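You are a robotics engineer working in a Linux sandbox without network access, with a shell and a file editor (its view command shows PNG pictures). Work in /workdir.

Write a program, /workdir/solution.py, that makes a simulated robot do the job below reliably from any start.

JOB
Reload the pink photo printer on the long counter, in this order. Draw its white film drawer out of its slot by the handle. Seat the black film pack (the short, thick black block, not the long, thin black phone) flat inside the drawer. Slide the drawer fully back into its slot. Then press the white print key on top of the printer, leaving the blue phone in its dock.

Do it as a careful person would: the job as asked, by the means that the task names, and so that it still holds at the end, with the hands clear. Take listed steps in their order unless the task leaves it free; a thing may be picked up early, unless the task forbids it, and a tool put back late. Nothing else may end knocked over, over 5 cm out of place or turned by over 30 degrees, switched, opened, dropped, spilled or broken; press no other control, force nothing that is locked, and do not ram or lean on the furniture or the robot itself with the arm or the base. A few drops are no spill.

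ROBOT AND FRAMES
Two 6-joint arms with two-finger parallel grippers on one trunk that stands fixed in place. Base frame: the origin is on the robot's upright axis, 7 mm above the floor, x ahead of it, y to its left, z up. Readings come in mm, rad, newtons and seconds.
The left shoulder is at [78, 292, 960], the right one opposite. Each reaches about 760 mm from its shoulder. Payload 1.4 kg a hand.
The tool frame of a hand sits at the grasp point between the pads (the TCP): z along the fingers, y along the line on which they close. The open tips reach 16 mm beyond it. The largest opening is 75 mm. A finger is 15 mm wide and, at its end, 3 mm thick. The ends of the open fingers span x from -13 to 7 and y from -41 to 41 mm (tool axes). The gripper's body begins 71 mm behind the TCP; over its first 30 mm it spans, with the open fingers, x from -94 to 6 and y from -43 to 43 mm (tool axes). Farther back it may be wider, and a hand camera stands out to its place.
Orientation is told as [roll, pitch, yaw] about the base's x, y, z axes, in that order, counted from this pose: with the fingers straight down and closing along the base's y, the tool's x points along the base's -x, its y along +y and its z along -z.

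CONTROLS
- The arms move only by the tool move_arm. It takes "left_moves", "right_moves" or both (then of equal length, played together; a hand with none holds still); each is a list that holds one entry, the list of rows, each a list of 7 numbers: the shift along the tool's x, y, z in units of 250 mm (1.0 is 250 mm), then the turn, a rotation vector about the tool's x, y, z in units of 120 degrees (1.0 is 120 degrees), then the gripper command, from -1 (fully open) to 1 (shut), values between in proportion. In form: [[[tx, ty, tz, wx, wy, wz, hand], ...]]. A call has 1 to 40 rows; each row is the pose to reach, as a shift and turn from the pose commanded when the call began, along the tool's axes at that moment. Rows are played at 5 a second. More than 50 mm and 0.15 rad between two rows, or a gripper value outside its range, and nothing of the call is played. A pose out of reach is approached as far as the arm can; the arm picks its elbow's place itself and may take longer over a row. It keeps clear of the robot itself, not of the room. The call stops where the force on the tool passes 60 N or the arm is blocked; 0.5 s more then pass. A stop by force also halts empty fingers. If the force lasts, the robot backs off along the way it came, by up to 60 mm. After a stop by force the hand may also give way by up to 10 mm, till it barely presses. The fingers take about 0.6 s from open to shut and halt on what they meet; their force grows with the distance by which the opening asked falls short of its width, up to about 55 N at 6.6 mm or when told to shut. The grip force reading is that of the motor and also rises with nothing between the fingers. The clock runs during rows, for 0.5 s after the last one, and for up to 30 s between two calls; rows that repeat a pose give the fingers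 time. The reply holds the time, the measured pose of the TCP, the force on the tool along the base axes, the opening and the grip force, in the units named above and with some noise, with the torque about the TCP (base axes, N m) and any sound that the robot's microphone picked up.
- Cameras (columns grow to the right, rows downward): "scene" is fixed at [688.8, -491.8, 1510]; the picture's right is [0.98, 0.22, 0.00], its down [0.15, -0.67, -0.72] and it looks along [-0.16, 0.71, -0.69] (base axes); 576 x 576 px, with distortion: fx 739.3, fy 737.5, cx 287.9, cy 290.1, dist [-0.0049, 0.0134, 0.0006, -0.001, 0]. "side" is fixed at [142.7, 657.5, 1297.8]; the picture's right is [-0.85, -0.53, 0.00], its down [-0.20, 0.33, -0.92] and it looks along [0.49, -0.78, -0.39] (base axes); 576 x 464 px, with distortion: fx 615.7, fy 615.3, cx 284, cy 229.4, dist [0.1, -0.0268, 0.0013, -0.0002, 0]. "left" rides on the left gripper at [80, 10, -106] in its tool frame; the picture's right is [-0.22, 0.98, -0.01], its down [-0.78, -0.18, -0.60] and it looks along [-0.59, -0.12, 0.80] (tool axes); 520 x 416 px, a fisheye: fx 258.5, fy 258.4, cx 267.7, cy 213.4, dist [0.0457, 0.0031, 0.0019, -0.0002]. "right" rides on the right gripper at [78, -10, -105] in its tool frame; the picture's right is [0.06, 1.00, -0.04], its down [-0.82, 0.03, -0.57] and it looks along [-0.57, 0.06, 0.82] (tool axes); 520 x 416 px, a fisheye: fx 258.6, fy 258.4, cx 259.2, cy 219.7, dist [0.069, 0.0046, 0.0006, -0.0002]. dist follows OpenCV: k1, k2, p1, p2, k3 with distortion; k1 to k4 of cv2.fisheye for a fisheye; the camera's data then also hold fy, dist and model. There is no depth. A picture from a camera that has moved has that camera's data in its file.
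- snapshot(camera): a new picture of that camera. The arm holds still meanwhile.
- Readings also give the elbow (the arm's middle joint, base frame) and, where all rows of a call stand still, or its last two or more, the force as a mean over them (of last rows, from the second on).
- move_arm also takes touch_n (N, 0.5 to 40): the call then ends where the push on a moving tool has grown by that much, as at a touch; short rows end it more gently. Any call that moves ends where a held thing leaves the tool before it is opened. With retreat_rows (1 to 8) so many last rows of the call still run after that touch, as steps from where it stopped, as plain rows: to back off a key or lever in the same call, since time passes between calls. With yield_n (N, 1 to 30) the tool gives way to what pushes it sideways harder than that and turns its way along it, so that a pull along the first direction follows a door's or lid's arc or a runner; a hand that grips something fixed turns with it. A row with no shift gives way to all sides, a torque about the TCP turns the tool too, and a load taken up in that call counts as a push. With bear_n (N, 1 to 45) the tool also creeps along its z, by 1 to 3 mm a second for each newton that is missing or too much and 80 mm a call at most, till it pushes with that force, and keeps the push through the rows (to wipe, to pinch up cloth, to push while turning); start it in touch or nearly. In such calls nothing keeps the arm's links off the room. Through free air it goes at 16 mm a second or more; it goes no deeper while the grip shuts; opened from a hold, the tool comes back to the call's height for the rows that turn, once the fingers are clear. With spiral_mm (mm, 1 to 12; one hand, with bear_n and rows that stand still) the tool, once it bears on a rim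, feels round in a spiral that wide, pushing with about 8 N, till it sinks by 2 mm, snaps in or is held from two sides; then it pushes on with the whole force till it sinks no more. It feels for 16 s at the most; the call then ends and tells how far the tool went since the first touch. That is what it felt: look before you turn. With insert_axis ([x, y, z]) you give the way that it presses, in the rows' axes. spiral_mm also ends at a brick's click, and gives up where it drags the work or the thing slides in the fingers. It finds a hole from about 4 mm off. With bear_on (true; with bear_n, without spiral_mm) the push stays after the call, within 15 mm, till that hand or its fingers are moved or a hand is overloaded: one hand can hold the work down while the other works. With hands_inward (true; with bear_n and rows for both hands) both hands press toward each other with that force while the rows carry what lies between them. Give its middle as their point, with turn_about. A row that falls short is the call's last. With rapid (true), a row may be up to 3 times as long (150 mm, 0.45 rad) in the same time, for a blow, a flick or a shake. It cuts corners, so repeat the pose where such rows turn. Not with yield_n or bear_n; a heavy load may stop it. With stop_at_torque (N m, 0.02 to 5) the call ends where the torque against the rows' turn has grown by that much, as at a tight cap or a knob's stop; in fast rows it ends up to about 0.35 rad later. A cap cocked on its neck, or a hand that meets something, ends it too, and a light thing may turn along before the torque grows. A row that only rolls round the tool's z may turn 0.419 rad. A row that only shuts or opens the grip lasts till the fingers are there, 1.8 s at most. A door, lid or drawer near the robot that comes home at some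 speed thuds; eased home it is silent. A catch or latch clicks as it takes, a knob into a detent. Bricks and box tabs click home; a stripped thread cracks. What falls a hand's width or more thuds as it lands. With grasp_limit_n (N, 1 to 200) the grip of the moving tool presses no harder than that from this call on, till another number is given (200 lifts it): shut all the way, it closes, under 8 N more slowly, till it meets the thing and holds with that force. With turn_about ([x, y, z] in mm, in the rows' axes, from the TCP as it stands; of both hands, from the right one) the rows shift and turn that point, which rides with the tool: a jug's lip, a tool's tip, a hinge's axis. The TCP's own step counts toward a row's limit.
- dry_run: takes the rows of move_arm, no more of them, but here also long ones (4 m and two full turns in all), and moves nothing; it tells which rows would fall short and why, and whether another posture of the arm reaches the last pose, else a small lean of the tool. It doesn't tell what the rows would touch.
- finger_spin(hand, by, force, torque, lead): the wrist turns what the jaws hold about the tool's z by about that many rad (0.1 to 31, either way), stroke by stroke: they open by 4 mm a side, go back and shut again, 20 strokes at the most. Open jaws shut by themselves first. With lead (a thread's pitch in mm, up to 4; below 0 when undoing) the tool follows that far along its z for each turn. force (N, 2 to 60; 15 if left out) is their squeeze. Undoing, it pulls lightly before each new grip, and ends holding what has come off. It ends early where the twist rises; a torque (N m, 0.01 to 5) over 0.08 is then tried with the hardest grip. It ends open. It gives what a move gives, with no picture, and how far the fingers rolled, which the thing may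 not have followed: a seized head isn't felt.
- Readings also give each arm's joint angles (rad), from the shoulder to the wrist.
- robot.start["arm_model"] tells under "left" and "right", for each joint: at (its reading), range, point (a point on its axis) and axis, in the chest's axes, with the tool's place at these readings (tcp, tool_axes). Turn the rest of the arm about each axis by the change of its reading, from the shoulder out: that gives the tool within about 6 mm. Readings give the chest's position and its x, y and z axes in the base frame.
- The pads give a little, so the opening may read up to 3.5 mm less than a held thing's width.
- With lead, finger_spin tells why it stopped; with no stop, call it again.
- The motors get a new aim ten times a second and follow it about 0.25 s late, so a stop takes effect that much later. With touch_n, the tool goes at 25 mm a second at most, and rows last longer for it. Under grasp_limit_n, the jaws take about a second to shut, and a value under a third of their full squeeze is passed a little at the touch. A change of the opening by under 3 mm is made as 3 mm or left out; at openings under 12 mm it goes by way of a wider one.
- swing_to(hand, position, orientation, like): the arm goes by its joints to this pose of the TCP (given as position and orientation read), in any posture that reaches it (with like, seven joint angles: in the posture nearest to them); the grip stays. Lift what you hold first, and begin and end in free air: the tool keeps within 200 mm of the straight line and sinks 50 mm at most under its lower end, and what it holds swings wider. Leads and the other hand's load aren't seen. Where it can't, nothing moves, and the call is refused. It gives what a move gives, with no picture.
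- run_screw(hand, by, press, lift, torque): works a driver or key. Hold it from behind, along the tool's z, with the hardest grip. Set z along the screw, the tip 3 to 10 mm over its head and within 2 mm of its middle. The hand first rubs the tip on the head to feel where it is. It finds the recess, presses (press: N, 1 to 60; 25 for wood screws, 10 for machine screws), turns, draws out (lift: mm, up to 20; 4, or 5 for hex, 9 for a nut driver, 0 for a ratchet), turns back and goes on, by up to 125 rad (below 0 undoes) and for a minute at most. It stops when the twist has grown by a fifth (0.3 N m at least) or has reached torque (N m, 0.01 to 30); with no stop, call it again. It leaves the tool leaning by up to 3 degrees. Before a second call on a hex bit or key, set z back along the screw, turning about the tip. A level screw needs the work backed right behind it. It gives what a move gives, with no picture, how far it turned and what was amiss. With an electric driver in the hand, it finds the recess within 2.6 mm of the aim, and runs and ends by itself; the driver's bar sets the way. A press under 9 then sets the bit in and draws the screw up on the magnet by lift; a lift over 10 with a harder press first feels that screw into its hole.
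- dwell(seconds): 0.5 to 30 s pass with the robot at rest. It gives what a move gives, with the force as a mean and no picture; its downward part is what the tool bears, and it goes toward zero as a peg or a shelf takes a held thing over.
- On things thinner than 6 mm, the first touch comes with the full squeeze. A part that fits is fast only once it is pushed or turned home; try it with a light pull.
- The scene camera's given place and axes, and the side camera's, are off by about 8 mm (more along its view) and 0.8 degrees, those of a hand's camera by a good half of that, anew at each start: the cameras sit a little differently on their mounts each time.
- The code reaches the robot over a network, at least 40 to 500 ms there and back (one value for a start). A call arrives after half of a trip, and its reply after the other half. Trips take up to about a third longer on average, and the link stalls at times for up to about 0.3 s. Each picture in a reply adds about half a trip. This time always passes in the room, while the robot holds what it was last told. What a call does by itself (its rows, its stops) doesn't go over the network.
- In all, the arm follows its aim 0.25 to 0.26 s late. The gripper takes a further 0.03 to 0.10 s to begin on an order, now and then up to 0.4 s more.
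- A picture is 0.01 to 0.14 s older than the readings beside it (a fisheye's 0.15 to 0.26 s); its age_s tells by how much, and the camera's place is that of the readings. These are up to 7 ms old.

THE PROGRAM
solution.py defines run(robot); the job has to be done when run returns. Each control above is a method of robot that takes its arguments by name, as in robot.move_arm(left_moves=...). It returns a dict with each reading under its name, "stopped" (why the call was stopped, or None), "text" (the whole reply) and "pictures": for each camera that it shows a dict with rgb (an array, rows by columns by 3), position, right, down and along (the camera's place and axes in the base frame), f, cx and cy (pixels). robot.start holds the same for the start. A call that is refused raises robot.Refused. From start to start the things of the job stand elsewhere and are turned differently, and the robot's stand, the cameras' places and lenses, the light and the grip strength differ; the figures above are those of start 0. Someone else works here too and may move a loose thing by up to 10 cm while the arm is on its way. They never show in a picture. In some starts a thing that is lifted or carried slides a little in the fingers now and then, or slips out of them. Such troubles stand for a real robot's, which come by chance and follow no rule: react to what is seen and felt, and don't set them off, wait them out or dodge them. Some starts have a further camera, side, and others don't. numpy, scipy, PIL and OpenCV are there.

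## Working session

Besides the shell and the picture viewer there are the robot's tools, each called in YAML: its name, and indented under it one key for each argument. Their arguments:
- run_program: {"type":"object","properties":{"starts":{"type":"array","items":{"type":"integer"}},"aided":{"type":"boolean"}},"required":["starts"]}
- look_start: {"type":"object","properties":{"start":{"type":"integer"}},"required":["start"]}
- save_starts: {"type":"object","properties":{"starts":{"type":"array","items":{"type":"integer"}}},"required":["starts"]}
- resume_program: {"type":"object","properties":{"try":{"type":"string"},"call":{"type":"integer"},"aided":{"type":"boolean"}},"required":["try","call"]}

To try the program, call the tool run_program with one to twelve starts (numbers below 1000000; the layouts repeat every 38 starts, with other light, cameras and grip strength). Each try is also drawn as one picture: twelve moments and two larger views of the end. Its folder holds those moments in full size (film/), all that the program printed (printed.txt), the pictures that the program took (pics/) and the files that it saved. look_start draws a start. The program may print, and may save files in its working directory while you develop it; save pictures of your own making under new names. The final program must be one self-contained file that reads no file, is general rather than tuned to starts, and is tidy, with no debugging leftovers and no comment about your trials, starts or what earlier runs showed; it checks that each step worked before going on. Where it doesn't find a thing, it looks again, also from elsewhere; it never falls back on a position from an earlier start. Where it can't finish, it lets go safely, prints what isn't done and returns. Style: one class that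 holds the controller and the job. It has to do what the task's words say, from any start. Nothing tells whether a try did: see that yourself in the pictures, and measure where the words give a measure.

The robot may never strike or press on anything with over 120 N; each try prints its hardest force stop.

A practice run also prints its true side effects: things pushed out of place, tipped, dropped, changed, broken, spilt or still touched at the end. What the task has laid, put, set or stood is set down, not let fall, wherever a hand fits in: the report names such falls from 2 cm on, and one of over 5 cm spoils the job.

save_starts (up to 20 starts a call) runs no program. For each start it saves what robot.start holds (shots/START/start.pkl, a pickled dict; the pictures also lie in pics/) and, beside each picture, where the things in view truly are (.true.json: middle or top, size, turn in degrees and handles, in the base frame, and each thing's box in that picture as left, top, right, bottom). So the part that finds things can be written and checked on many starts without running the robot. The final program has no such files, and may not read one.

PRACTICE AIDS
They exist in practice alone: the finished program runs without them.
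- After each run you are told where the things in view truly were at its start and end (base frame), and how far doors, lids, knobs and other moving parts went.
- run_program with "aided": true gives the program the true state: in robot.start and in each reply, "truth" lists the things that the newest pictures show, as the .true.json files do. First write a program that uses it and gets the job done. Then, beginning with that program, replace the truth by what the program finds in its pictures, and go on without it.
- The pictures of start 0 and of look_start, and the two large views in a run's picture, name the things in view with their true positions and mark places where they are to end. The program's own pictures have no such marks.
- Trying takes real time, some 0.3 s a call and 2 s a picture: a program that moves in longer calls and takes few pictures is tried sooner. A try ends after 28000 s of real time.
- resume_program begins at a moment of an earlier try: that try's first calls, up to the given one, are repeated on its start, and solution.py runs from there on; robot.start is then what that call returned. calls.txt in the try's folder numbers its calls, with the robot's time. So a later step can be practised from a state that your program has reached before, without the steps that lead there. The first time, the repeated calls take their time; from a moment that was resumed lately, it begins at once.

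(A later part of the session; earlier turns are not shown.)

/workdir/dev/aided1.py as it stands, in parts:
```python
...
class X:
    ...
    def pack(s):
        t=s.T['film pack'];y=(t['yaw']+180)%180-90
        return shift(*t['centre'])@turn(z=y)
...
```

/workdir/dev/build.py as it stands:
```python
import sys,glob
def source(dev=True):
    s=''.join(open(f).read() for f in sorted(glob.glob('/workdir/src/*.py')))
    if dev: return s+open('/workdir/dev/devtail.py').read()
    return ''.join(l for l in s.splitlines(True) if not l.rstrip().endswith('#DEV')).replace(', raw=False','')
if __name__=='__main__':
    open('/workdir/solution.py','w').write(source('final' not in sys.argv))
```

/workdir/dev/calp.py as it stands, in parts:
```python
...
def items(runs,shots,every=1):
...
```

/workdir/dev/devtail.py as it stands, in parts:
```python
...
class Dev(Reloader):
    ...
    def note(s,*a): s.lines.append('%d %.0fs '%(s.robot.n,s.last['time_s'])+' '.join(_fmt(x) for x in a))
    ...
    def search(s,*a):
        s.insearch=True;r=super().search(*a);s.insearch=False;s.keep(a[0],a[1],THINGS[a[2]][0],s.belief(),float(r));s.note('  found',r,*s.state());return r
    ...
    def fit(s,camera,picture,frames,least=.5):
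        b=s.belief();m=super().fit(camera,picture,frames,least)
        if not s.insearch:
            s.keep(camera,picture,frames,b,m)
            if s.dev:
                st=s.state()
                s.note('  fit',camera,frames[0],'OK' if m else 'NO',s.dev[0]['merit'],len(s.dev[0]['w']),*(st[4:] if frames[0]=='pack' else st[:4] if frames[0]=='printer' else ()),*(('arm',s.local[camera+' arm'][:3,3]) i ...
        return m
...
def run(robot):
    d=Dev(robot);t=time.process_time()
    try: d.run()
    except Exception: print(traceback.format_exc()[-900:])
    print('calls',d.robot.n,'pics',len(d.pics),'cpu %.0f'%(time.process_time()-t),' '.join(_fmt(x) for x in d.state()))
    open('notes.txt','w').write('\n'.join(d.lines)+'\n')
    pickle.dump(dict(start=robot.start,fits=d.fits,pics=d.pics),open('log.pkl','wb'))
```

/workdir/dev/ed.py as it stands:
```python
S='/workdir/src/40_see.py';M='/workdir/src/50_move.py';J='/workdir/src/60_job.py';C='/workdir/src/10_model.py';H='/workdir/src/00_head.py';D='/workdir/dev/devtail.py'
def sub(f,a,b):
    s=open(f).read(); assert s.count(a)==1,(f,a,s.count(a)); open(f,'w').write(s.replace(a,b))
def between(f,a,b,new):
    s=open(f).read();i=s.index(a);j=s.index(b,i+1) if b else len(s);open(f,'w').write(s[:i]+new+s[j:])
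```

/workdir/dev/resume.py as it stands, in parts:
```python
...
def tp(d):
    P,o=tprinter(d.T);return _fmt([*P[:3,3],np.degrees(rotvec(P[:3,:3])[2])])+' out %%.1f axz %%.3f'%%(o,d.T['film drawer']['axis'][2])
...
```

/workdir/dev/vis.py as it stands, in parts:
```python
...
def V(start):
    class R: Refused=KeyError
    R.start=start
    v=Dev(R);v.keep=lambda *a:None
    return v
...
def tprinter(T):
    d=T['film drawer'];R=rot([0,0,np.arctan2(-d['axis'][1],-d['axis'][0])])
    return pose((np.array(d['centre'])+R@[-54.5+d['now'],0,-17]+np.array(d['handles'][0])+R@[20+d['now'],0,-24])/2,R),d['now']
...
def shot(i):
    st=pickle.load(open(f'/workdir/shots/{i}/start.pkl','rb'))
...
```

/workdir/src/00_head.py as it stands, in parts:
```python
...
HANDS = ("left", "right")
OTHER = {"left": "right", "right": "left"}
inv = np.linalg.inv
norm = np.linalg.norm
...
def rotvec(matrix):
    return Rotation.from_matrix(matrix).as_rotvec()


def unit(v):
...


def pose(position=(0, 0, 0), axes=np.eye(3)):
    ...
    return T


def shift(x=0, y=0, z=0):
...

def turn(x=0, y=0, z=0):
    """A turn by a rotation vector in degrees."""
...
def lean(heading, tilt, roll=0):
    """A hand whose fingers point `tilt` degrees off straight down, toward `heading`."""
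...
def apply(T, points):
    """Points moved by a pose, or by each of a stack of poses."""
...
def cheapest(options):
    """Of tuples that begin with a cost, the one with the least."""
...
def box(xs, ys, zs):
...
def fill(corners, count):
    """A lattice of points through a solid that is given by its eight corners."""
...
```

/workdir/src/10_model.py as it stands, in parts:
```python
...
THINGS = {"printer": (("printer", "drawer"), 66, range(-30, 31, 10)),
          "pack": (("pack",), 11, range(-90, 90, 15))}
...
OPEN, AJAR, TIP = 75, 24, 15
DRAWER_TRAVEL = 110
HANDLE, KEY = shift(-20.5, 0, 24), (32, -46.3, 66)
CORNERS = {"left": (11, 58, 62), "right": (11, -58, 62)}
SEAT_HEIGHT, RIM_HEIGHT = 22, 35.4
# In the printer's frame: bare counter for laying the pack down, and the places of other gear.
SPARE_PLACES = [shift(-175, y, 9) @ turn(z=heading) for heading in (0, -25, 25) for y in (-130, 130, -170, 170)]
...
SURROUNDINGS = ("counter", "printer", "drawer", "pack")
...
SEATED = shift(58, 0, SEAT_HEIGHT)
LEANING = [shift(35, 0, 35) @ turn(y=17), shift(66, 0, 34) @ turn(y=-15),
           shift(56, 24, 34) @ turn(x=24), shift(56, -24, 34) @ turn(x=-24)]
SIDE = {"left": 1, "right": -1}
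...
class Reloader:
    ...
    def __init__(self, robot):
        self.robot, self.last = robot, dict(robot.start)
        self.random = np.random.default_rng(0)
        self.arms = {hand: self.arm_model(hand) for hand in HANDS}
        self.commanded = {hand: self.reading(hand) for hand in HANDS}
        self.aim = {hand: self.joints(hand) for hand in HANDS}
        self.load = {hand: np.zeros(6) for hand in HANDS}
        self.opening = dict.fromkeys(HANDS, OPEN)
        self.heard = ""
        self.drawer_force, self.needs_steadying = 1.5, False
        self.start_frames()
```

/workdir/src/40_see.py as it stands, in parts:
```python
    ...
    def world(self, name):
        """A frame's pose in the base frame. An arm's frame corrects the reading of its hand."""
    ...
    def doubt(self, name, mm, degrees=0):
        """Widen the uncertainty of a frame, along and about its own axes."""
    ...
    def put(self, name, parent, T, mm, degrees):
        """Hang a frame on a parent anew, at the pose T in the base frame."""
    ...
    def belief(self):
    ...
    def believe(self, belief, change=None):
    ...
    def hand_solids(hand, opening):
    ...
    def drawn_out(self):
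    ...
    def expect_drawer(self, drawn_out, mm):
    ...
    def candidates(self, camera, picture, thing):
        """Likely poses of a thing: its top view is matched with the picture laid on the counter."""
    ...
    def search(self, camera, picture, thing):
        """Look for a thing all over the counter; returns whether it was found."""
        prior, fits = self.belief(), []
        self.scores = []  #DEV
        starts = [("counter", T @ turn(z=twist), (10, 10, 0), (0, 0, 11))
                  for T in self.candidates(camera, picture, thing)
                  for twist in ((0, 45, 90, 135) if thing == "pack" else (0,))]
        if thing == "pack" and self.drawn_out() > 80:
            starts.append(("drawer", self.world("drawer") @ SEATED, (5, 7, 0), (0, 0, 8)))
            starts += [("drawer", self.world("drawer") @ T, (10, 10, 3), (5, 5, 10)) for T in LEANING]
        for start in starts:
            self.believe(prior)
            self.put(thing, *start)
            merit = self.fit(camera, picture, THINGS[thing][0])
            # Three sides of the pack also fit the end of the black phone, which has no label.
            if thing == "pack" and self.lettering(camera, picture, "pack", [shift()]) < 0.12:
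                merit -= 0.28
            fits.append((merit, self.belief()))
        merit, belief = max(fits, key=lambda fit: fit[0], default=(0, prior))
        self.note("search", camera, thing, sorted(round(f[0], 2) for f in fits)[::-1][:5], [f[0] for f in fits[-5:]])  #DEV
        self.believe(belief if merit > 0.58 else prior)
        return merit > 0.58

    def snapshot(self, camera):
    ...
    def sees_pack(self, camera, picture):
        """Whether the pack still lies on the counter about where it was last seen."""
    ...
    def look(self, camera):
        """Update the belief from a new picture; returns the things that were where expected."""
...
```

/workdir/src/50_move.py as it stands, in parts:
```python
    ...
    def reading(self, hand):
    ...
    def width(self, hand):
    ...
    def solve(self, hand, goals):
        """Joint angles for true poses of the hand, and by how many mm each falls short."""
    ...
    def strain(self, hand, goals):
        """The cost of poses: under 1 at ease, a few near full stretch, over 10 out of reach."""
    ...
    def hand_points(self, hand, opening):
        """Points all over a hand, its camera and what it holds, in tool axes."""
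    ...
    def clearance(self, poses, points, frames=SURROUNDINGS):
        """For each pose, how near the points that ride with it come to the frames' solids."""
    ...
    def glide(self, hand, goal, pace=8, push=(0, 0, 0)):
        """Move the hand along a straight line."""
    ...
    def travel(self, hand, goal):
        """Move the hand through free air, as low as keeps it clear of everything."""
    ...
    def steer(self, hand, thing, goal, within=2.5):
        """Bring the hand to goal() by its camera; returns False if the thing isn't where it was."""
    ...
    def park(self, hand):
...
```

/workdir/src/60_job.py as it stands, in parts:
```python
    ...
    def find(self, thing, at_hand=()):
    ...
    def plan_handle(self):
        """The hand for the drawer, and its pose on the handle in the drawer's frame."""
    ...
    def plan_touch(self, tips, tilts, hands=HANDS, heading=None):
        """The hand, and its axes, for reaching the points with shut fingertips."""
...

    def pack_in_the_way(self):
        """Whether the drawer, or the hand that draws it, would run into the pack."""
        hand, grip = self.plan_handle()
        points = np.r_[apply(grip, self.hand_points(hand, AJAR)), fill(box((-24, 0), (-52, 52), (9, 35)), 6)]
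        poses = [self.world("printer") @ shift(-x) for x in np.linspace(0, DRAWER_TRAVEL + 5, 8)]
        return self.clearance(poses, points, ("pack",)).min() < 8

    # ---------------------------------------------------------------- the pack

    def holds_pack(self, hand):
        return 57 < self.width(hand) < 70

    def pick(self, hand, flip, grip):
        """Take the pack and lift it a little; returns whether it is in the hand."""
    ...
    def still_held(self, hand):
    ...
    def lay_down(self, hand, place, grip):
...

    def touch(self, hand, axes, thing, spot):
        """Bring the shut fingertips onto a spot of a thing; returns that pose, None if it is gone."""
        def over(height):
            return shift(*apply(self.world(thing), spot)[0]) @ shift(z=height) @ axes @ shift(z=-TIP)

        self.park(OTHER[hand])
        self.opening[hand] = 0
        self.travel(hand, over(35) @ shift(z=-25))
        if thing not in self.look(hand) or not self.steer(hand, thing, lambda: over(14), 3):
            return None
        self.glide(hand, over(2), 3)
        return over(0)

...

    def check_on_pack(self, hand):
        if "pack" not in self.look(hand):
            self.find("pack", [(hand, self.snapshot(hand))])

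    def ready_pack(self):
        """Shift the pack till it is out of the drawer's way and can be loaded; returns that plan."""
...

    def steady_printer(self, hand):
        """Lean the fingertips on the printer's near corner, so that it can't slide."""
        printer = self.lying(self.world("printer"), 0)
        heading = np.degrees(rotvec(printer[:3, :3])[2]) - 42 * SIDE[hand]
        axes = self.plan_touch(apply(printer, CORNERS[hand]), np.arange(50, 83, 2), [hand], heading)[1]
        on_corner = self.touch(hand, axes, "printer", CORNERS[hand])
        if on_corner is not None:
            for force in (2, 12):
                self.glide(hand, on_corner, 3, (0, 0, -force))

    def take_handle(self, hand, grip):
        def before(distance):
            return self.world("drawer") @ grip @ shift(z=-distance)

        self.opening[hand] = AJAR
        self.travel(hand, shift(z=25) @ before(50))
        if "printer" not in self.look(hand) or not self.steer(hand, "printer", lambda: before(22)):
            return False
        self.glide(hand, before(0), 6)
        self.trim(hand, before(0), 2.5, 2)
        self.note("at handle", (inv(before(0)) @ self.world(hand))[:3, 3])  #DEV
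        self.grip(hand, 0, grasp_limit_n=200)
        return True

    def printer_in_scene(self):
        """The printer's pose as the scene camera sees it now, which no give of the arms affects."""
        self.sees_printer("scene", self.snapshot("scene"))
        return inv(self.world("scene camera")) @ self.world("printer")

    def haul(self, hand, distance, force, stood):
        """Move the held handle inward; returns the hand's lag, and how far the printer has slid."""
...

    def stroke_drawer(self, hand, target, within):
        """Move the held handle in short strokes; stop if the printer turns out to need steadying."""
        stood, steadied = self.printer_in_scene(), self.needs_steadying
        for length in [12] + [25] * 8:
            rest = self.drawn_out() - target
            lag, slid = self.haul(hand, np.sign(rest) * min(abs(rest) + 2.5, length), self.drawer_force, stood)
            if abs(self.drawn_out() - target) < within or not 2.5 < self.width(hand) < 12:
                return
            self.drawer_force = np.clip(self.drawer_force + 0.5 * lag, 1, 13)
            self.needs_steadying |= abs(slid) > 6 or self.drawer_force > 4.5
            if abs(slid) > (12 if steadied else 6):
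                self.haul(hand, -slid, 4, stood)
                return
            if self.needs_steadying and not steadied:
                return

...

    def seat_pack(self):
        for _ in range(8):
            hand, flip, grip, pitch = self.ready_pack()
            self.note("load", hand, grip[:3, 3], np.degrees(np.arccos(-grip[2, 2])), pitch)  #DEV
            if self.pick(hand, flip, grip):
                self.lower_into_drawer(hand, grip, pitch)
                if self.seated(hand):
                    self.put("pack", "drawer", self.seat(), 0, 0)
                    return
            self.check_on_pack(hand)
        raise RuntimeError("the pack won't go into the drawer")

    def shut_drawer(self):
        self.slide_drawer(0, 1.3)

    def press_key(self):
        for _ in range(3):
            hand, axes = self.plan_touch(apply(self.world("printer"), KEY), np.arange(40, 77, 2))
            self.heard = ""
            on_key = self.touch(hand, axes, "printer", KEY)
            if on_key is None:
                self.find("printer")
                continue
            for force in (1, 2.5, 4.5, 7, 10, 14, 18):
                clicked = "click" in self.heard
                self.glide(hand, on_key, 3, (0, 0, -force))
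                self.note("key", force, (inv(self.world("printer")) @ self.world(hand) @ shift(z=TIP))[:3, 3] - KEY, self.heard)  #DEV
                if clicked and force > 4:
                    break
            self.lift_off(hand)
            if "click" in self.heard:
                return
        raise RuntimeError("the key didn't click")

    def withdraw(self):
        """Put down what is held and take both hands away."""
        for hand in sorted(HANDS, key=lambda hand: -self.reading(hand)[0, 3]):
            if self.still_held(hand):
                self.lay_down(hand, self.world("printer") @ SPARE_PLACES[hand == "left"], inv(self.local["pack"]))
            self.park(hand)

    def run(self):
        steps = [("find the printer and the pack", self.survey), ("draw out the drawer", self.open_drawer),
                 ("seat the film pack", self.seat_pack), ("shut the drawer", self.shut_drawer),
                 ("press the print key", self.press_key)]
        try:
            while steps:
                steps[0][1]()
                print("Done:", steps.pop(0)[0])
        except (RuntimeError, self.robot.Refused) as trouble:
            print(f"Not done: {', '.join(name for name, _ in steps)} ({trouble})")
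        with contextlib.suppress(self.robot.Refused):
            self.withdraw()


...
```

resume_program:
  try: "014_start8"
  call: 160
  aided: true

```text
start 8: the program ran to its end; ended at 287 s after 23 calls; force stops 0; side effects: photo printer print is still touched; picture: runs/024_start8/film.png
truly, at the start (base frame, mm): film drawer middle [784.0, 101.0, 823.0], slid to 0.0 (shut 0.0, open 110.0); film pack middle [543.0, -156.0, 815.0], turned 76.0 degrees; photo printer print key middle [764.0, 54.0, 869.0], slid to -0.0 (shut 0.0, open 3.0); mobile phone middle [615.0, -335.0, 810.0], turned 96.0 degrees; card pouch middle [603.0, -455.0, 806.0], turned 95.0 degrees; card pouch middle [614.0, -584.0, 806.0], turned 95.0 degrees
truly, at the end (base frame, mm): film drawer middle [773.0, 97.0, 827.0], slid to 0.5 (shut 0.0, open 110.0); film pack middle [773.0, 98.0, 832.0], turned 87.0 degrees; film drawer top [777.0, 97.0, 823.0], turned -93.0 degrees; photo printer print key middle [746.0, 54.0, 873.0], slid to -0.0 (shut 0.0, open 3.0); photo printer middle [817.0, 58.0, 845.0], turned -93.0 degrees; mobile phone middle [829.0, 118.0, 878.0], turned 87.0 degrees; photo printer cord middle [1011.0, 77.0, 840.0]; card pouch middle [603.0, -455.0, 806.0], turned 95.0 degrees; second counter top drawer middle [735.0, -143.0, 614.0], slid to 0.0 (shut 0.0, open 448.0); mobile phone middle [615.0, -335.0, 810.0], turned 96.0 degrees; photo printer plug middle [1110.0, 68.0, 891.0], turned -85.0 degrees; card pouch middle [614.0, -584.0, 806.0], turned 95.0 degrees; charging pad cord middle [1011.0, 360.0, 815.0]; charging pad plug middle [1090.0, 317.0, 891.0], turned -85.0 degrees
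truly, parts that move: film drawer slides from 0 (shut) to 110 (open) mm: 0 at the start, 0 to 0.5 on the way, 0.5 at the end; photo printer print key slides from 0 (shut) to 3 (open) mm: -0 at the start, -0 to 3 on the way, -0 at the end; second counter top drawer slides from 0 (shut) to 448 (open) mm: 0 at the start, 0 to 0 on the way, 0 at the end; printer bed slides from -50 (shut) to 65 (open) mm: 0 at the start, 0 to 0 on the way, 0 at the end
0 10 [-0.00 -0.00] [-1.9 1.6 -7.1] [-10.3 6.6 34.9] 
1 10 [0.00 -0.00] [-2.1 1.1 -7.8] [-11.4 6.7 33.0] 
2 10 [0.00 0.00] [-1.3 0.74 -7.4] [-9.9 6.2 34.0] 
3 10 [-2.1 -3.6] [-2.0 0.68 -7.5] [-13.8 2.2 6.0] 
STUCK
[718.8 99.8 808.0 -2.9] out 0.5 axz -0.040
```

```bash
cd /workdir/dev && cp x1.py x_old.py && cat > x1.py <<'E'
def test(d):
    h='left';rng=np.random.default_rng(3)
    A=pose(axes=d.world(h)[:3,:3])@shift(z=-TIP)
    def tip(): return (inv(d.world('printer'))@d.world(h)@shift(z=TIP))[:3,3]-KEY
    out=[]
    for k in range(50):
        off=np.r_[rng.uniform(-5,2),rng.uniform(-5,5),0]
        G=shift(*apply(d.world('printer'),KEY+off)[0])@A
        d.glide(h,shift(z=2)@G,6);d.heard=''
        for F in (4.5,7,10): d.glide(h,G,3,(0,0,-F))
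        a=tip();d.glide(h,G,3);d.glide(h,shift(z=26)@G,6);c=tip()
        out.append('%.0f,%.0f:%.0f%s'%(off[0],off[1],a[2],'c' if d.heard else '-'))
        if c[2]<10: print('STUCK',k,off);break
    print(' '.join(out));d.snapshot('scene');print(tp(d))
E
python3 resume.py 014_start8 160 x1.py
```

```text
(no output)
```

resume_program:
  try: "014_start8"
  call: 160
  aided: true

```text
start 8: the program ran to its end; ended at 752 s after 303 calls; force stops 0; side effects: none; picture: runs/025_start8/film.png
truly, at the start (base frame, mm): film drawer middle [784.0, 101.0, 823.0], slid to 0.0 (shut 0.0, open 110.0); film pack middle [543.0, -156.0, 815.0], turned 76.0 degrees; photo printer print key middle [764.0, 54.0, 869.0], slid to -0.0 (shut 0.0, open 3.0); mobile phone middle [615.0, -335.0, 810.0], turned 96.0 degrees; card pouch middle [603.0, -455.0, 806.0], turned 95.0 degrees; card pouch middle [614.0, -584.0, 806.0], turned 95.0 degrees
truly, at the end (base frame, mm): film drawer middle [784.0, 99.0, 823.0], slid to 0.5 (shut 0.0, open 110.0); film pack middle [785.0, 99.0, 828.0], turned 91.0 degrees; film drawer top [788.0, 99.0, 819.0], turned -89.0 degrees; photo printer print key middle [762.0, 52.0, 869.0], slid to -0.0 (shut 0.0, open 3.0); mobile phone middle [841.0, 123.0, 872.0], turned 92.0 degrees; photo printer middle [832.0, 62.0, 839.0], turned -89.0 degrees; photo printer cord middle [1020.0, 85.0, 829.0]; card pouch middle [603.0, -455.0, 806.0], turned 95.0 degrees; mobile phone middle [615.0, -335.0, 810.0], turned 96.0 degrees; second counter top drawer middle [735.0, -143.0, 614.0], slid to 0.0 (shut 0.0, open 448.0); photo printer plug middle [1110.0, 68.0, 891.0], turned -85.0 degrees; charging pad middle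 [857.0, 405.0, 813.0], turned -85.0 degrees; card pouch middle [614.0, -584.0, 806.0], turned 95.0 degrees; charging pad cord middle [1011.0, 360.0, 815.0]; charging pad plug middle [1090.0, 317.0, 891.0], turned -85.0 degrees; printer bed middle [856.0, -379.0, 866.0], slid to 0.0 (shut -50.0, open 65.0)
truly, parts that move: film drawer slides from 0 (shut) to 110 (open) mm: 0 at the start, 0 to 0.5 on the way, 0.5 at the end; photo printer print key slides from 0 (shut) to 3 (open) mm: -0 at the start, -0 to 3 on the way, -0 at the end; second counter top drawer slides from 0 (shut) to 448 (open) mm: 0 at the start, 0 to 0 on the way, 0 at the end; printer bed slides from -50 (shut) to 65 (open) mm: 0 at the start, 0 to 0 on the way, 0 at the end
-4,-3:-7c 1,1:-7c -4,-1:-9c -2,-3:-7c 0,-4:-7c -2,0:-7c -2,1:-8c 0,5:-7c -3,1:-7c -0,-2:-7c -5,5:-7c -3,-2:-8c 1,1:-7c -2,3:-8c -5,2:-8c -2,-4:-7c -0,4:-8c -4,1:-8c -3,2:-7c 0,-3:-6c 1,2:-7c -0,3:-7c -2,3:-8c 1,-4:-7c 1,-1:-7c -2,-4:-7c -0,-2:-7c 1,-2:-7c -1,-1:-7c -1,-3:-8c -4,2:-7c 0,1:-7c 1,-3:-7c 1,-3:-7c 2,1:-8c -1,5:-8c 1,3:-7c -5,-1:-8c -4,-3:-8c -4,4:-7c -4,-2:-8c -2,3:-7c 2,2:-7c -4,0:-8c -0,-4:-8c -0,-1:-8c -1,2:-8c -0,0:-8c -1,-3:-8c -2,-4:-8c
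[730.3 97.7 806.0 1.1] out 0.5 axz 0.000
```

```bash
cd /workdir/dev && python3 - <<'E'
from ed import *
between(J,"    def plan_touch","    def grip_costs",'''    def plan_touch(self, spots, tilts):
        """The hand for touching the spots with shut fingertips, and its pose about a spot."""
        options = []
        for hand, side in SIDE.items():
            x, y = (spots[0] - self.arms[hand]["point"][0])[:2]
            heading = np.degrees(np.arctan2(y, x)) - 8 * side
            stances = np.array([lean(heading, tilt, 90 * side) @ shift(z=-TIP) for tilt in tilts])
            poses = np.array([shift(*spot) @ shift(z=10) @ stances for spot in spots])
            cost = self.strain(hand, poses.reshape(-1, 4, 4)).reshape(len(spots), -1).max(0)
            room = self.clearance(poses, self.hand_points(hand, 0)).min(0)
            cost += ((tilts - tilts[0]) / 30) ** 2 + np.maximum(5 - room, 0)
            options += [(c, hand, stance) for c, stance in zip(cost, stances)]
        self.note("touch", min(o[0] for o in options))  #DEV
        return cheapest(options)[1:]

    def plan_steadying(self, hand):
        """The hand's pose about the printer's corner, and its opening, for bearing on it with a pad.

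        The other finger hangs just over the counter, so the hand can't fall far if the pad slips.
        """
        side, printer, options, present = SIDE[hand], self.world("printer"), [], self.belief()
        angles = np.array(list(itertools.product(range(39, 58, 3), range(50, 79, 2))))
        leans = pose(axes=printer[:3, :3]) @ np.array([lean(-a * side, b, 90 * side) for a, b in angles])
        self.expect_drawer(DRAWER_TRAVEL, 0)
        for opening in range(36, 61, 4):
            pad = (0, side * opening / 2, TIP)
            stances, points = leans @ inv(shift(*pad)), self.hand_points(hand, opening)
            poses = shift(*apply(printer, CORNERS[hand])[0]) @ stances
            room = self.clearance(poses, points[norm(points - pad, axis=1) > 30], SURROUNDINGS[:3])
            cost = self.strain(hand, poses) + 0.2 * np.maximum(6 - room, 0) ** 2 - opening / 30
            options += [(c, stance, opening) for c, stance in zip(cost, stances)]
        self.believe(present)
        self.note("steady", cheapest(options)[0], cheapest(options)[2])  #DEV
        return cheapest(options)[1:]

''')
E
cat > tbrace.py <<'E'
from vis import *
from scipy.spatial import cKDTree
def dense(v,h,o): return np.concatenate([fill(s[2],14) for s in v.hand_solids(h,o)])
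for i in range(20):
    st,T=shot(i);v=V(st);P,now=tprinter(T)
    v.put('counter',None,shift(z=P[2,3]),0,0);v.put('printer','counter',P,0,0);v.expect_drawer(0,0)
    v.needs_steadying=True
    h,g=v.plan_handle();o=OTHER[h];t0=time.time()
    ax,w=v.plan_steadying(o);t0=time.time()-t0
    B=shift(*apply(P,CORNERS[o])[0])@ax
    q,m=v.solve(o,[B,shift(z=14)@B])
    D=dense(v,o,w);t=cKDTree(apply(B,D));c=np.array([t.query(apply(P@shift(-x)@g,dense(v,h,AJAR)))[0].min() for x in (0,30,60,110)])
    v.expect_drawer(110,0);low=D[norm(D-(0,SIDE[o]*w/2,TIP),axis=1)>30]
    c2=[v.clearance([B],low,(f,))[0] for f in ('printer','drawer','counter')]
    z=(inv(P)@B)[:3,2]
    print('%2d'%i,P[:2,3].round(),'%3.0f'%np.degrees(rotvec(P[:3,:3])[2]),o[0],'h%.0f t%.0f w%d'%(np.degrees(np.arctan2(z[1],z[0])),np.degrees(np.arccos(-ax[2,2])),w),'dz%.0f'%ax[2,3],' '.join('%.2f'%a for a in q[0]),m.round(),'hands',c.round(),'room',np.round(c2),v.lines[-1][12:],'%.1fs'%t0)
E
python3 tbrace.py
```

```text
 0 [723.  92.]   3 r h39 t64 w56 dz-19 0.45 1.29 0.88 -0.13 1.31 -1.70 [0. 0.] hands [21. 26. 35. 46.] room [ 6. 11.  7.] -1.5 56 0.8s
 1 [693.  96.]   5 r h39 t64 w56 dz-19 0.47 1.15 1.13 -0.23 1.30 -1.71 [0. 0.] hands [21. 26. 35. 46.] room [ 6. 11.  7.] -1.4 56 0.7s
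 2 [728.  99.]   2 r h39 t64 w56 dz-19 0.46 1.32 0.81 -0.09 1.34 -1.69 [0. 0.] hands [21. 26. 35. 46.] room [ 6. 11.  7.] -1.5 56 0.7s
 3 [700.  73.]   2 r h39 t64 w56 dz-19 0.44 1.13 1.19 -0.28 1.32 -1.70 [0. 0.] hands [21. 26. 35. 46.] room [ 6. 11.  7.] -1.5 56 0.7s
 4 [740.  36.]   2 r h39 t64 w56 dz-19 0.35 1.22 0.98 -0.15 1.24 -1.74 [0. 0.] hands [21. 27. 35. 46.] room [ 6. 11.  7.] -1.2 56 0.7s
 5 [701. -11.]  -4 r h39 t64 w56 dz-19 0.33 1.00 1.47 -0.44 1.32 -1.70 [0. 0.] hands [21. 26. 35. 46.] room [ 6. 11.  7.] -1.5 56 0.7s
 6 [740.  -7.]   1 l h-39 t64 w56 dz-19 0.32 1.15 1.12 -0.23 1.27 -1.72 [0. 0.] hands [21. 28. 36. 45.] room [ 6. 11.  7.] -1.3 56 0.8s
 7 [732. -46.]  -7 l h-39 t64 w56 dz-19 0.35 1.26 0.93 -0.12 1.17 -1.78 [0. 0.] hands [21. 26. 35. 46.] room [ 6. 11.  7.] -0.90 56 0.7s
 8 [730.  97.]   4 r h39 t64 w56 dz-19 0.45 1.32 0.77 -0.05 1.30 -1.71 [0. 0.] hands [21. 26. 35. 46.] room [ 6. 11.  7.] -1.4 56 0.7s
 9 [720. 104.]   3 r h39 t64 w56 dz-19 0.47 1.28 0.87 -0.12 1.34 -1.69 [0. 0.] hands [21. 26. 35. 46.] room [ 6. 11.  7.] -1.5 56 0.7s
10 [720.  25.]  -4 r h39 t58 w60 dz-17 0.39 1.11 1.18 -0.14 1.38 -1.69 [0. 0.] hands [18. 22. 31. 49.] room [14. 17.  7.] -1.7 60 0.6s
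11 [725.  63.]  -1 r h39 t58 w60 dz-17 0.43 1.20 0.96 -0.02 1.38 -1.69 [0. 0.] hands [18. 22. 31. 49.] room [14. 17.  7.] -1.6 60 0.7s
12 [729. -30.]  -7 l h-39 t64 w56 dz-19 0.32 1.22 1.02 -0.16 1.14 -1.79 [0. 0.] hands [21. 26. 35. 46.] room [ 6. 11.  7.] -0.78 56 0.7s
13 [713.  84.]   5 r h39 t64 w56 dz-19 0.44 1.21 1.01 -0.18 1.28 -1.72 [0. 0.] hands [21. 26. 35. 46.] room [ 6. 11.  7.] -1.4 56 0.7s
14 [742.  61.]  -2 r h39 t60 w60 dz-18 0.42 1.29 0.83 -0.02 1.37 -1.69 [0. 0.] hands [19. 24. 33. 48.] room [12. 15.  6.] -1.6 60 0.7s
15 [705. 150.]   6 r h39 t64 w56 dz-19 0.54 1.38 0.69 -0.03 1.35 -1.68 [0. 0.] hands [21. 26. 35. 46.] room [ 6. 11.  7.] -1.3 56 0.7s
16 [731.  68.]  -2 r h39 t58 w60 dz-17 0.44 1.23 0.88 0.03 1.39 -1.69 [0. 0.] hands [18. 22. 31. 49.] room [14. 17.  7.] -1.7 60 0.6s
17 [714.  39.]   3 r h39 t64 w56 dz-19 0.37 1.13 1.19 -0.26 1.25 -1.73 [0. 0.] hands [21. 26. 35. 46.] room [ 6. 11.  7.] -1.3 56 0.6s
18 [720. 162.]   6 r h39 t72 w56 dz-22 0.54 1.59 0.38 -0.08 1.33 -1.65 [0. 0.] hands [26. 32. 37. 42.] room [-1.  5.  1.] 10.8 56 0.6s
19 [715.   7.]  -5 r h39 t58 w60 dz-17 0.37 1.02 1.28 -0.16 1.38 -1.69 [0. 0.] hands [18. 22. 31. 49.] room [14. 17.  7.] -1.7 60 0.6s
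```

```bash
cd /workdir/dev && python3 - <<'E'
from ed import *
sub(J,"range(39, 58, 3), range(50, 79, 2)","range(30, 46, 3), range(50, 75, 2)")
sub(J,"range(36, 61, 4)","range(44, 65, 4)")
E
python3 tbrace.py | cut -c1-150
```

```text
 0 [723.  92.]   3 r h33 t60 w60 dz-18 0.48 1.30 0.81 -0.01 1.44 -1.65 [0. 0.] hands [ 9. 16. 20. 34.] room [12.  4.  6.] -1.8 60 0.5s
 1 [693.  96.]   5 r h30 t52 w64 dz-16 0.52 1.17 0.89 0.17 1.50 -1.63 [0. 0.] hands [ 0.  9.  9. 29.] room [20.  6.  7.] -2.0 64 0.4s
 2 [728.  99.]   2 r h36 t64 w56 dz-19 0.48 1.32 0.81 -0.10 1.40 -1.66 [0. 0.] hands [15. 22. 28. 39.] room [6. 5. 7.] -1.7 56 0.5s
 3 [700.  73.]   2 r h30 t52 w64 dz-16 0.50 1.15 0.96 0.12 1.52 -1.61 [0. 0.] hands [ 0.  9.  9. 29.] room [20.  6.  7.] -2.1 64 0.4s
 4 [740.  36.]   2 r h30 t52 w64 dz-16 0.41 1.27 0.70 0.27 1.45 -1.67 [0. 0.] hands [ 3.  9.  9. 31.] room [20.  6.  7.] -1.7 64 0.5s
 5 [701. -11.]  -4 r h30 t52 w64 dz-16 0.39 0.98 1.31 -0.06 1.52 -1.61 [0. 0.] hands [ 0.  9.  9. 29.] room [20.  6.  7.] -2.1 64 0.4s
 6 [740.  -7.]   1 l h-30 t52 w64 dz-16 0.38 1.18 0.89 0.17 1.47 -1.65 [0. 0.] hands [ 2.  9. 12. 33.] room [20.  6.  7.] -2.0 64 0.4s
 7 [732. -46.]  -7 l h-33 t58 w60 dz-17 0.38 1.25 0.86 0.04 1.31 -1.74 [0. 0.] hands [ 7. 15. 18. 36.] room [14.  5.  7.] -1.4 60 0.5s
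 8 [730.  97.]   4 r h36 t64 w56 dz-19 0.46 1.32 0.78 -0.06 1.36 -1.68 [0. 0.] hands [15. 22. 28. 39.] room [6. 5. 7.] -1.6 56 0.5s
 9 [720. 104.]   3 r h33 t60 w60 dz-18 0.51 1.30 0.79 0.02 1.47 -1.63 [0. 0.] hands [ 9. 16. 20. 34.] room [12.  4.  6.] -1.8 60 0.5s
10 [720.  25.]  -4 r h30 t52 w64 dz-16 0.44 1.13 1.04 0.07 1.56 -1.58 [0. 0.] hands [ 0.  9.  9. 29.] room [20.  6.  7.] -2.1 64 0.4s
11 [725.  63.]  -1 r h30 t52 w64 dz-16 0.48 1.25 0.77 0.21 1.55 -1.59 [0. 0.] hands [ 0.  9.  9. 29.] room [20.  6.  7.] -2.1 64 0.4s
12 [729. -30.]  -7 l h-30 t52 w64 dz-16 0.38 1.22 0.82 0.20 1.36 -1.74 [0. 0.] hands [ 0.  9.  9. 29.] room [20.  6.  7.] -1.5 64 0.4s
13 [713.  84.]   5 r h30 t52 w64 dz-16 0.49 1.26 0.74 0.24 1.48 -1.64 [0. 0.] hands [ 0.  9.  9. 29.] room [20.  6.  7.] -1.9 64 0.4s
14 [742.  61.]  -2 r h33 t58 w60 dz-17 0.45 1.31 0.76 0.06 1.49 -1.62 [0. 0.] hands [ 8. 16. 19. 36.] room [14.  5.  7.] -1.9 60 0.4s
15 [705. 150.]   6 r h36 t64 w56 dz-19 0.55 1.38 0.68 -0.04 1.41 -1.65 [0. 0.] hands [15. 22. 28. 39.] room [6. 5. 7.] -1.4 56 0.5s
16 [731.  68.]  -2 r h33 t54 w64 dz-17 0.47 1.26 0.76 0.18 1.51 -1.62 [0. 0.] hands [ 6. 13. 16. 36.] room [20.  9.  6.] -2.0 64 0.4s
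17 [714.  39.]   3 r h30 t52 w64 dz-16 0.43 1.13 0.99 0.12 1.45 -1.66 [0. 0.] hands [ 0.  9.  9. 29.] room [20.  6.  7.] -1.9 64 0.4s
18 [720. 162.]   6 r h39 t72 w56 dz-22 0.54 1.59 0.38 -0.08 1.33 -1.65 [0. 0.] hands [26. 32. 37. 42.] room [-1.  5.  1.] 10.8 56 0.5s
19 [715.   7.]  -5 r h30 t52 w64 dz-16 0.42 1.04 1.14 0.05 1.56 -1.58 [0. 0.] hands [ 0.  9.  9. 29.] room [20.  6.  7.] -2.1 64 0.4s
```

```bash
cd /workdir/dev && python3 - <<'E'
from ed import *
sub(J,'''        angles = np.array(list(itertools.product(range(30, 46, 3), range(50, 75, 2))))
        leans = pose(axes=printer[:3, :3]) @ np.array([lean(-a * side, b, 90 * side) for a, b in angles])
''','''        leans = pose(axes=printer[:3, :3]) @ [lean(-39 * side, tilt, 90 * side) for tilt in range(54, 75, 2)]
''')
sub(J,"range(44, 65, 4)","range(44, 61, 4)")
E
cat > t4.py <<'E'
from vis import *
for i in (15,18,56,53):
    st,T=shot(i);v=V(st);P,now=tprinter(T)
    v.put('counter',None,shift(z=P[2,3]),0,0);v.put('printer','counter',P,0,0);v.expect_drawer(0,0)
    print(i,P[:3,3])
    h,side='right',-1
    for tilt in (44,50,56,62,68):
        g=HANDLE @ shift(y=9 * side) @ lean(0, tilt, 90 * side) @ turn(y=-46)@ shift(z=-7)
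        q,m=v.solve(h,[P@g]);print('  handle',tilt,'%.0f'%np.degrees(np.arccos(-g[2,2])),'%.2f'%q[0,2],m,v.clearance([P@g],v.hand_points(h,AJAR),('counter',)))
    for spot in ((11,-58,62),(8,-61,62)):
      for tilt,w in ((64,56),(68,56),(72,52)):
        B=P@shift(*spot)@lean(39,tilt,-90)@shift(0,w/2,-TIP);q,m=v.solve(h,[B,shift(z=14)@B]);D=v.hand_points(h,w);low=D[norm(D-(0,-w/2,TIP),axis=1)>30]
        print('  brace',spot,tilt,w,'%.2f'%q[0,2],m,[v.clearance([B],low,(f,))[0].round() for f in ('printer','counter')])
E
python3 t4.py
```

```text
15 [704.8 150.3 795. ]
  handle 44 60 0.36 [37.5] [5.7]
  handle 50 63 0.36 [28.8] [5.4]
  handle 56 67 0.36 [18.2] [5.3]
  handle 62 71 0.43 [0.] [1.]
  handle 68 75 0.59 [0.] [-5.5]
  brace (11, -58, 62) 64 56 0.69 [0. 0.] [np.float64(6.0), np.float64(7.0)]
  brace (11, -58, 62) 68 56 0.76 [0. 0.] [np.float64(3.0), np.float64(6.0)]
  brace (11, -58, 62) 72 52 0.80 [0. 0.] [np.float64(-1.0), np.float64(4.0)]
  brace (8, -61, 62) 64 56 0.75 [0. 0.] [np.float64(10.0), np.float64(7.0)]
  brace (8, -61, 62) 68 56 0.82 [0. 0.] [np.float64(7.0), np.float64(6.0)]
  brace (8, -61, 62) 72 52 0.85 [0. 0.] [np.float64(2.0), np.float64(4.0)]
18 [719.9 162.1 799. ]
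  handle 44 60 0.36 [53.] [5.7]
  handle 50 63 0.36 [46.2] [5.4]
  handle 56 67 0.36 [39.7] [5.3]
  handle 62 71 0.36 [33.6] [1.]
  handle 68 75 0.36 [28.2] [-5.5]
  brace (11, -58, 62) 64 56 0.36 [19.6 19.1] [np.float64(6.0), np.float64(7.0)]
  brace (11, -58, 62) 68 56 0.36 [11.8 10.1] [np.float64(3.0), np.float64(6.0)]
  brace (11, -58, 62) 72 52 0.36 [1. 0.] [np.float64(-1.0), np.float64(4.0)]
  brace (8, -61, 62) 64 56 0.36 [12.9 12.4] [np.float64(10.0), np.float64(7.0)]
  brace (8, -61, 62) 68 56 0.43 [0. 0.] [np.float64(7.0), np.float64(6.0)]
  brace (8, -61, 62) 72 52 0.51 [0. 0.] [np.float64(2.0), np.float64(4.0)]
56 [719.9 162.1 799. ]
  handle 44 60 0.36 [53.2] [5.7]
  handle 50 63 0.36 [46.5] [5.4]
  handle 56 67 0.36 [40.] [5.3]
  handle 62 71 0.36 [33.9] [1.]
  handle 68 75 0.36 [28.5] [-5.5]
  brace (11, -58, 62) 64 56 0.36 [19.9 19.4] [np.float64(6.0), np.float64(7.0)]
  brace (11, -58, 62) 68 56 0.36 [12.4 10.7] [np.float64(3.0), np.float64(6.0)]
  brace (11, -58, 62) 72 52 0.36 [3.5 0. ] [np.float64(-1.0), np.float64(4.0)]
  brace (8, -61, 62) 64 56 0.36 [13.3 12.8] [np.float64(10.0), np.float64(7.0)]
  brace (8, -61, 62) 68 56 0.42 [0. 0.] [np.float64(7.0), np.float64(6.0)]
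  brace (8, -61, 62) 72 52 0.51 [0. 0.] [np.float64(2.0), np.float64(4.0)]
53 [704.8 150.3 795. ]
  handle 44 60 0.36 [37.7] [5.7]
  handle 50 63 0.36 [29.] [5.4]
  handle 56 67 0.36 [18.6] [5.3]
  handle 62 71 0.42 [0.] [1.]
  handle 68 75 0.59 [0.] [-5.5]
  brace (11, -58, 62) 64 56 0.68 [0. 0.] [np.float64(6.0), np.float64(7.0)]
  brace (11, -58, 62) 68 56 0.76 [0. 0.] [np.float64(3.0), np.float64(6.0)]
  brace (11, -58, 62) 72 52 0.79 [0. 0.] [np.float64(-1.0), np.float64(4.0)]
  brace (8, -61, 62) 64 56 0.75 [0. 0.] [np.float64(10.0), np.float64(7.0)]
  brace (8, -61, 62) 68 56 0.82 [0. 0.] [np.float64(7.0), np.float64(6.0)]
  brace (8, -61, 62) 72 52 0.85 [0. 0.] [np.float64(2.0), np.float64(4.0)]
```

```bash
cd /workdir/dev && cp -r ../src ../src_bak1 && python3 - <<'E'
from ed import *
between(J,"    def plan_steadying","    def grip_costs",'''    def plan_steadying(self, hand):
        """A spot near the printer's corner, the pose about it and the opening that lay a pad on it.

        The other finger hangs just over the counter, so the hand can't fall far if the pad slips.
        """
        side, printer, options = SIDE[hand], self.world("printer"), []
        leans = pose(axes=printer[:3, :3]) @ [lean(-39 * side, tilt, 90 * side) for tilt in range(54, 75, 2)]
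        for inset, opening in itertools.product((12, 9.5, 7), (52, 56, 60)):
            spot, pad = (inset, side * (HALF_WIDTH - inset), TOP), (0, side * opening / 2, TIP)
            stances, points = leans @ inv(shift(*pad)), self.hand_points(hand, opening)
            poses = shift(*apply(printer, spot)[0]) @ stances
            room = self.clearance(poses, points[norm(points - pad, axis=1) > 30], ("counter", "printer"))
            cost = self.strain(hand, poses) + 0.2 * np.maximum(6 - room, 0) ** 2 - opening / 30 - inset / 4
            options += [(c, spot, stance, opening) for c, stance in zip(cost, stances)]
        self.note("steady", cheapest(options)[:2], cheapest(options)[3])  #DEV
        return cheapest(options)[1:]

''')
sub(C,'''CORNERS = {"left": (11, 58, 62), "right": (11, -58, 62)}
SEAT_HEIGHT, RIM_HEIGHT = 22, 35.4
''','''HALF_WIDTH, TOP, SEAT_HEIGHT, RIM_HEIGHT = 69.3, 61.7, 22, 35.4
''')
between(J,"    def pack_in_the_way","    # ---------------------------------------------------------------- the pack",'''    def pack_in_the_way(self):
        """Whether the drawer, or a hand that helps to draw it, would run into the pack."""
        hand, grip = self.plan_handle()
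        points = np.r_[apply(grip, self.hand_points(hand, AJAR)), fill(box((-24, 0), (-52, 52), (9, 35)), 6)]
        poses = [self.world("printer") @ shift(-x) for x in np.linspace(0, DRAWER_TRAVEL + 5, 8)]
        room = self.clearance(poses, points, ("pack",)).min()
        if self.needs_steadying:
            spot, stance, opening = self.plan_steadying(OTHER[hand])
            contact = shift(*apply(self.world("printer"), spot)[0]) @ stance
            room = min(room, self.clearance(contact, self.hand_points(OTHER[hand], opening), ("pack",)))
        return room < 8

''')
between(J,"    def touch(","    def check_on_pack",'''    def touch(self, hand, thing, spot, stance, opening=0):
        """Bring a fingertip just over a spot of a thing; returns the pose on it, None if it is gone."""
        def over(height):
            return shift(*apply(self.world(thing), spot)[0]) @ shift(z=height) @ stance

        self.park(OTHER[hand])
        self.opening[hand] = opening
        self.travel(hand, over(35) @ shift(z=-25))
        if thing not in self.look(hand) or not self.steer(hand, thing, lambda: over(14), 3):
            return None
        self.glide(hand, over(2), 3)
        return over(0)

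    def lift_off(self, hand, contact):
        """Ease the push off, and only then raise the fingertips, so that they don't scrape and catch."""
        self.glide(hand, contact, 3)
        self.glide(hand, shift(z=32) @ contact, 6)
        if self.world(hand)[2, 3] < contact[2, 3] + 12:
            self.glide(hand, contact)
            self.caught = hand
            raise RuntimeError(f"the {hand} hand is caught")

    def drag(self, target):
        """Slide the pack toward a point, with the fingertips resting on its top."""
        top = apply(self.world("pack"), (0, 0, 9))[0]
        hand, stance = self.plan_touch([top, np.r_[target[:2], top[2]]], np.arange(20, 61, 4))
        on_top = self.touch(hand, "pack", (0, 0, 9), stance)
        if on_top is not None:
            way = np.r_[target[:2] - self.world("pack")[:2, 3], 0]
            self.glide(hand, on_top, push=(0, 0, -3))
            self.glide(hand, shift(*way) @ on_top, 6, unit(way) + (0, 0, -3))
            self.put("pack", "counter", shift(*way) @ self.world("pack"), (10, 10, 0), (0, 0, 8))
            self.lift_off(hand, shift(*way) @ on_top)
        return hand

''')
between(J,"    def steady_printer","    def take_handle","")
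between(J,"    def stroke_drawer","    def seat_pack",'''    def stroke_drawer(self, hand, target, within, stood):
        """Move the held handle in short strokes while the printer stays; returns how far that slid."""
        steadied = self.needs_steadying
        for length in [11] * 16 if steadied else [12] + [25] * 8:
            rest = self.drawn_out() - target
            lag, slid = self.haul(hand, np.sign(rest) * min(abs(rest) + 2.5, length), self.drawer_force, stood)
            if abs(self.drawn_out() - target) < within or not 2.5 < self.width(hand) < 12:
                return 0
            self.drawer_force = np.clip(self.drawer_force + 0.5 * lag, 1, 13)
            self.needs_steadying |= abs(slid) > SLIDE_LIMIT or self.drawer_force > 4.5
            if abs(slid) > SLIDE_LIMIT or self.needs_steadying and not steadied:
                break
        return slid

    def slide_drawer(self, target, within):
        """Take the handle and move the drawer toward the target; a stiff one takes both hands."""
        hand, grip = self.plan_handle()
        helper, on_corner = OTHER[hand], None
        if self.needs_steadying:
            on_corner = self.touch(helper, "printer", *self.plan_steadying(helper))
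        if on_corner is None:
            self.park(helper)
        if self.take_handle(hand, grip):
            if on_corner is not None:
                against = (5 * np.sign(target - self.drawn_out()), 0, -12)
                self.glide(helper, on_corner, 3, self.world("printer")[:3, :3] @ against)
            stood = self.printer_in_scene()
            slid = self.stroke_drawer(hand, target, within, stood)
            self.grip(hand, 0)
            if on_corner is not None:
                self.lift_off(helper, on_corner)
            if abs(slid) > SLIDE_LIMIT:
                self.haul(hand, -slid, 3, stood)
            self.let_go_of_handle(hand)
        if "printer" not in self.look(hand):
            self.find("printer")

    def open_drawer(self):
        for attempt in range(8):
            if self.drawn_out() > DRAWER_TRAVEL - 4.5 - 0.3 * attempt:
                return
            if attempt:
                self.check_on_pack("scene")
            self.ready_pack()
            self.slide_drawer(DRAWER_TRAVEL, 2.7)
        raise RuntimeError(f"the drawer comes out by only {self.drawn_out():.0f} mm")

''')
between(J,"    def shut_drawer","    def run(self)",'''    def shut_drawer(self):
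        for attempt in range(8):
            if self.drawn_out() < 1.3 + 0.25 * attempt:
                return
            self.slide_drawer(0, 0.8)
        raise RuntimeError(f"the drawer stays {self.drawn_out():.0f} mm out")

    def press_key(self):
        for _ in range(3):
            hand, stance = self.plan_touch(apply(self.world("printer"), KEY), np.arange(40, 77, 2))
            self.heard = ""
            on_key = self.touch(hand, "printer", KEY, stance)
            if on_key is None:
                self.find("printer")
                continue
            for force in (1, 2.5, 4.5, 7, 10, 14, 18):
                clicked = "click" in self.heard
                self.glide(hand, on_key, 3, (0, 0, -force))
                self.note("key", force, (inv(self.world("printer")) @ self.world(hand) @ shift(z=TIP))[:3, 3] - KEY, self.heard)  #DEV
                if clicked and force > 4:
                    break
            self.lift_off(hand, on_key)
            if "click" in self.heard:
                return
        raise RuntimeError("the key didn't click")

    def withdraw(self):
        """Put down or let go of what is held, and take the hands away."""
        for hand in sorted(set(HANDS) - {self.caught}, key=lambda hand: -self.reading(hand)[0, 3]):
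            if self.still_held(hand):
                self.lay_down(hand, self.world("printer") @ SPARE_PLACES[hand == "left"], inv(self.local["pack"]))
            elif self.holds_handle(hand):
                self.let_go_of_handle(hand)
            self.park(hand)

''')
sub(J,"    def printer_in_scene",'''    def holds_handle(self, hand):
        return 2.5 < self.width(hand) < 12

    def let_go_of_handle(self, hand):
        self.grip(hand, AJAR - 4)
        self.glide(hand, self.world(hand) @ shift(z=-35))
        self.doubt("drawer", (3, 0, 0))

    def printer_in_scene''')
sub(J,"not 2.5 < self.width(hand) < 12:","not self.holds_handle(hand):")
sub(C,"self.heard = \"\"\n","self.heard, self.caught = \"\", None\n")
sub(C,"DRAWER_TRAVEL = 110\n","DRAWER_TRAVEL, SLIDE_LIMIT = 110, 5.5\n")
E
grep -h " drag\|transfer" ../runs/*/notes.txt | head -20; grep -l "transfer" ../runs/*/notes.txt; python3 build.py
```

```text
4 8s transfer 3.3 right [-12.0 0.00 14.6] 45.6
10 17s transfer 77.3 right [-25.0 0.00 14.6] 45.6
21 50s transfer 0.17 right [0.00 0.00 10.6] 35.0
4 7s transfer 1.8 left [-25.0 0.00 9.8] 45.0
4 9s transfer 1.3 right [0.00 0.00 9.8] 45.0
4 9s transfer 0.36 right [0.00 0.00 10.6] 35.0
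4 8s transfer 0.45 right [0.00 0.00 11.0] 25.0
4 8s transfer 1.4 right [0.00 0.00 9.8] 45.0
72 104s transfer 11.4 left [-25.0 0.00 14.6] 45.6
81 130s transfer 5.4 right [-12.0 0.00 14.6] 45.6
86 144s transfer 4.0 right [-12.0 0.00 10.6] 35.0
90 150s transfer 7.3 right [-25.0 0.00 9.8] 45.0
94 155s transfer 5.0 right [-25.0 0.00 10.6] 35.0
98 160s transfer 5.6 left [-12.0 0.00 14.6] 45.6
103 174s transfer 4.4 right [-12.0 0.00 10.6] 35.0
4 8s transfer 1.0 right [0.00 0.00 10.6] 35.0
4 8s transfer 1.2 right [0.00 0.00 10.6] 35.0
4 8s transfer 0.47 right [0.00 0.00 11.0] 25.0
4 8s transfer 0.97 right [-12.0 0.00 10.6] 35.0
9 16s transfer 0.18 right [0.00 0.00 11.0] 25.0
../runs/008_start0/notes.txt
../runs/009_start1/notes.txt
../runs/009_start2/notes.txt
../runs/009_start3/notes.txt
../runs/009_start4/notes.txt
../runs/009_start5/notes.txt
../runs/009_start6/notes.txt
../runs/010_start12/notes.txt
../runs/010_start4/notes.txt
../runs/010_start9/notes.txt
../runs/014_start13/notes.txt
../runs/014_start4/notes.txt
../runs/014_start8/notes.txt
```

```bash
cd /workdir/dev && python3 - <<'E'
from ed import *
between(S,"        starts = [(\"counter\", T @ turn(z=twist)","            merit = self.fit(camera, picture, THINGS",'''        starts = [(T @ turn(z=twist), (10, 10, 0), (0, 0, 11))
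                  for T in self.candidates(camera, picture, thing)
                  for twist in ((0, 45, 90, 135) if thing == "pack" else (0,))]
        if thing == "pack" and self.drawn_out() > 80:
            starts.append((self.world("drawer") @ SEATED, (5, 7, 0), (0, 0, 8)))
            starts += [(self.world("drawer") @ T, (10, 10, 3), (5, 5, 10)) for T in LEANING]
        for start in starts:
            self.believe(prior)
            self.put(thing, "counter", *start)
''')
sub(J,'''        if "printer" not in self.look(hand) or not self.steer(hand, "printer", lambda: before(22)):
            return False
''','''        if self.parent["pack"] == "counter" and self.pack_was_put_in_the_way(hand):
            return False
        if "printer" not in self.look(hand) or not self.steer(hand, "printer", lambda: before(22)):
            return False
''')
sub(J,'''    def check_on_pack(self, hand):
        if "pack" not in self.look(hand):
            self.find("pack", [(hand, self.snapshot(hand))])
''','''    def check_on_pack(self, camera):
        if "pack" not in self.look(camera):
            self.find("pack", [(camera, self.snapshot(camera))])

    def pack_was_put_in_the_way(self, hand):
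        """Whether the pack has left its place and is now seen where the drawer would meet it."""
        views, known = [(camera, self.snapshot(camera)) for camera in ("scene", hand)], self.belief()
        if any(self.sees_pack(*view) for view in views):
            return False
        if any(self.search(*view, "pack") for view in views) and self.pack_in_the_way():
            return True
        self.believe(known)
        return False
''')
E
python3 build.py
```

```text
(no output)
```

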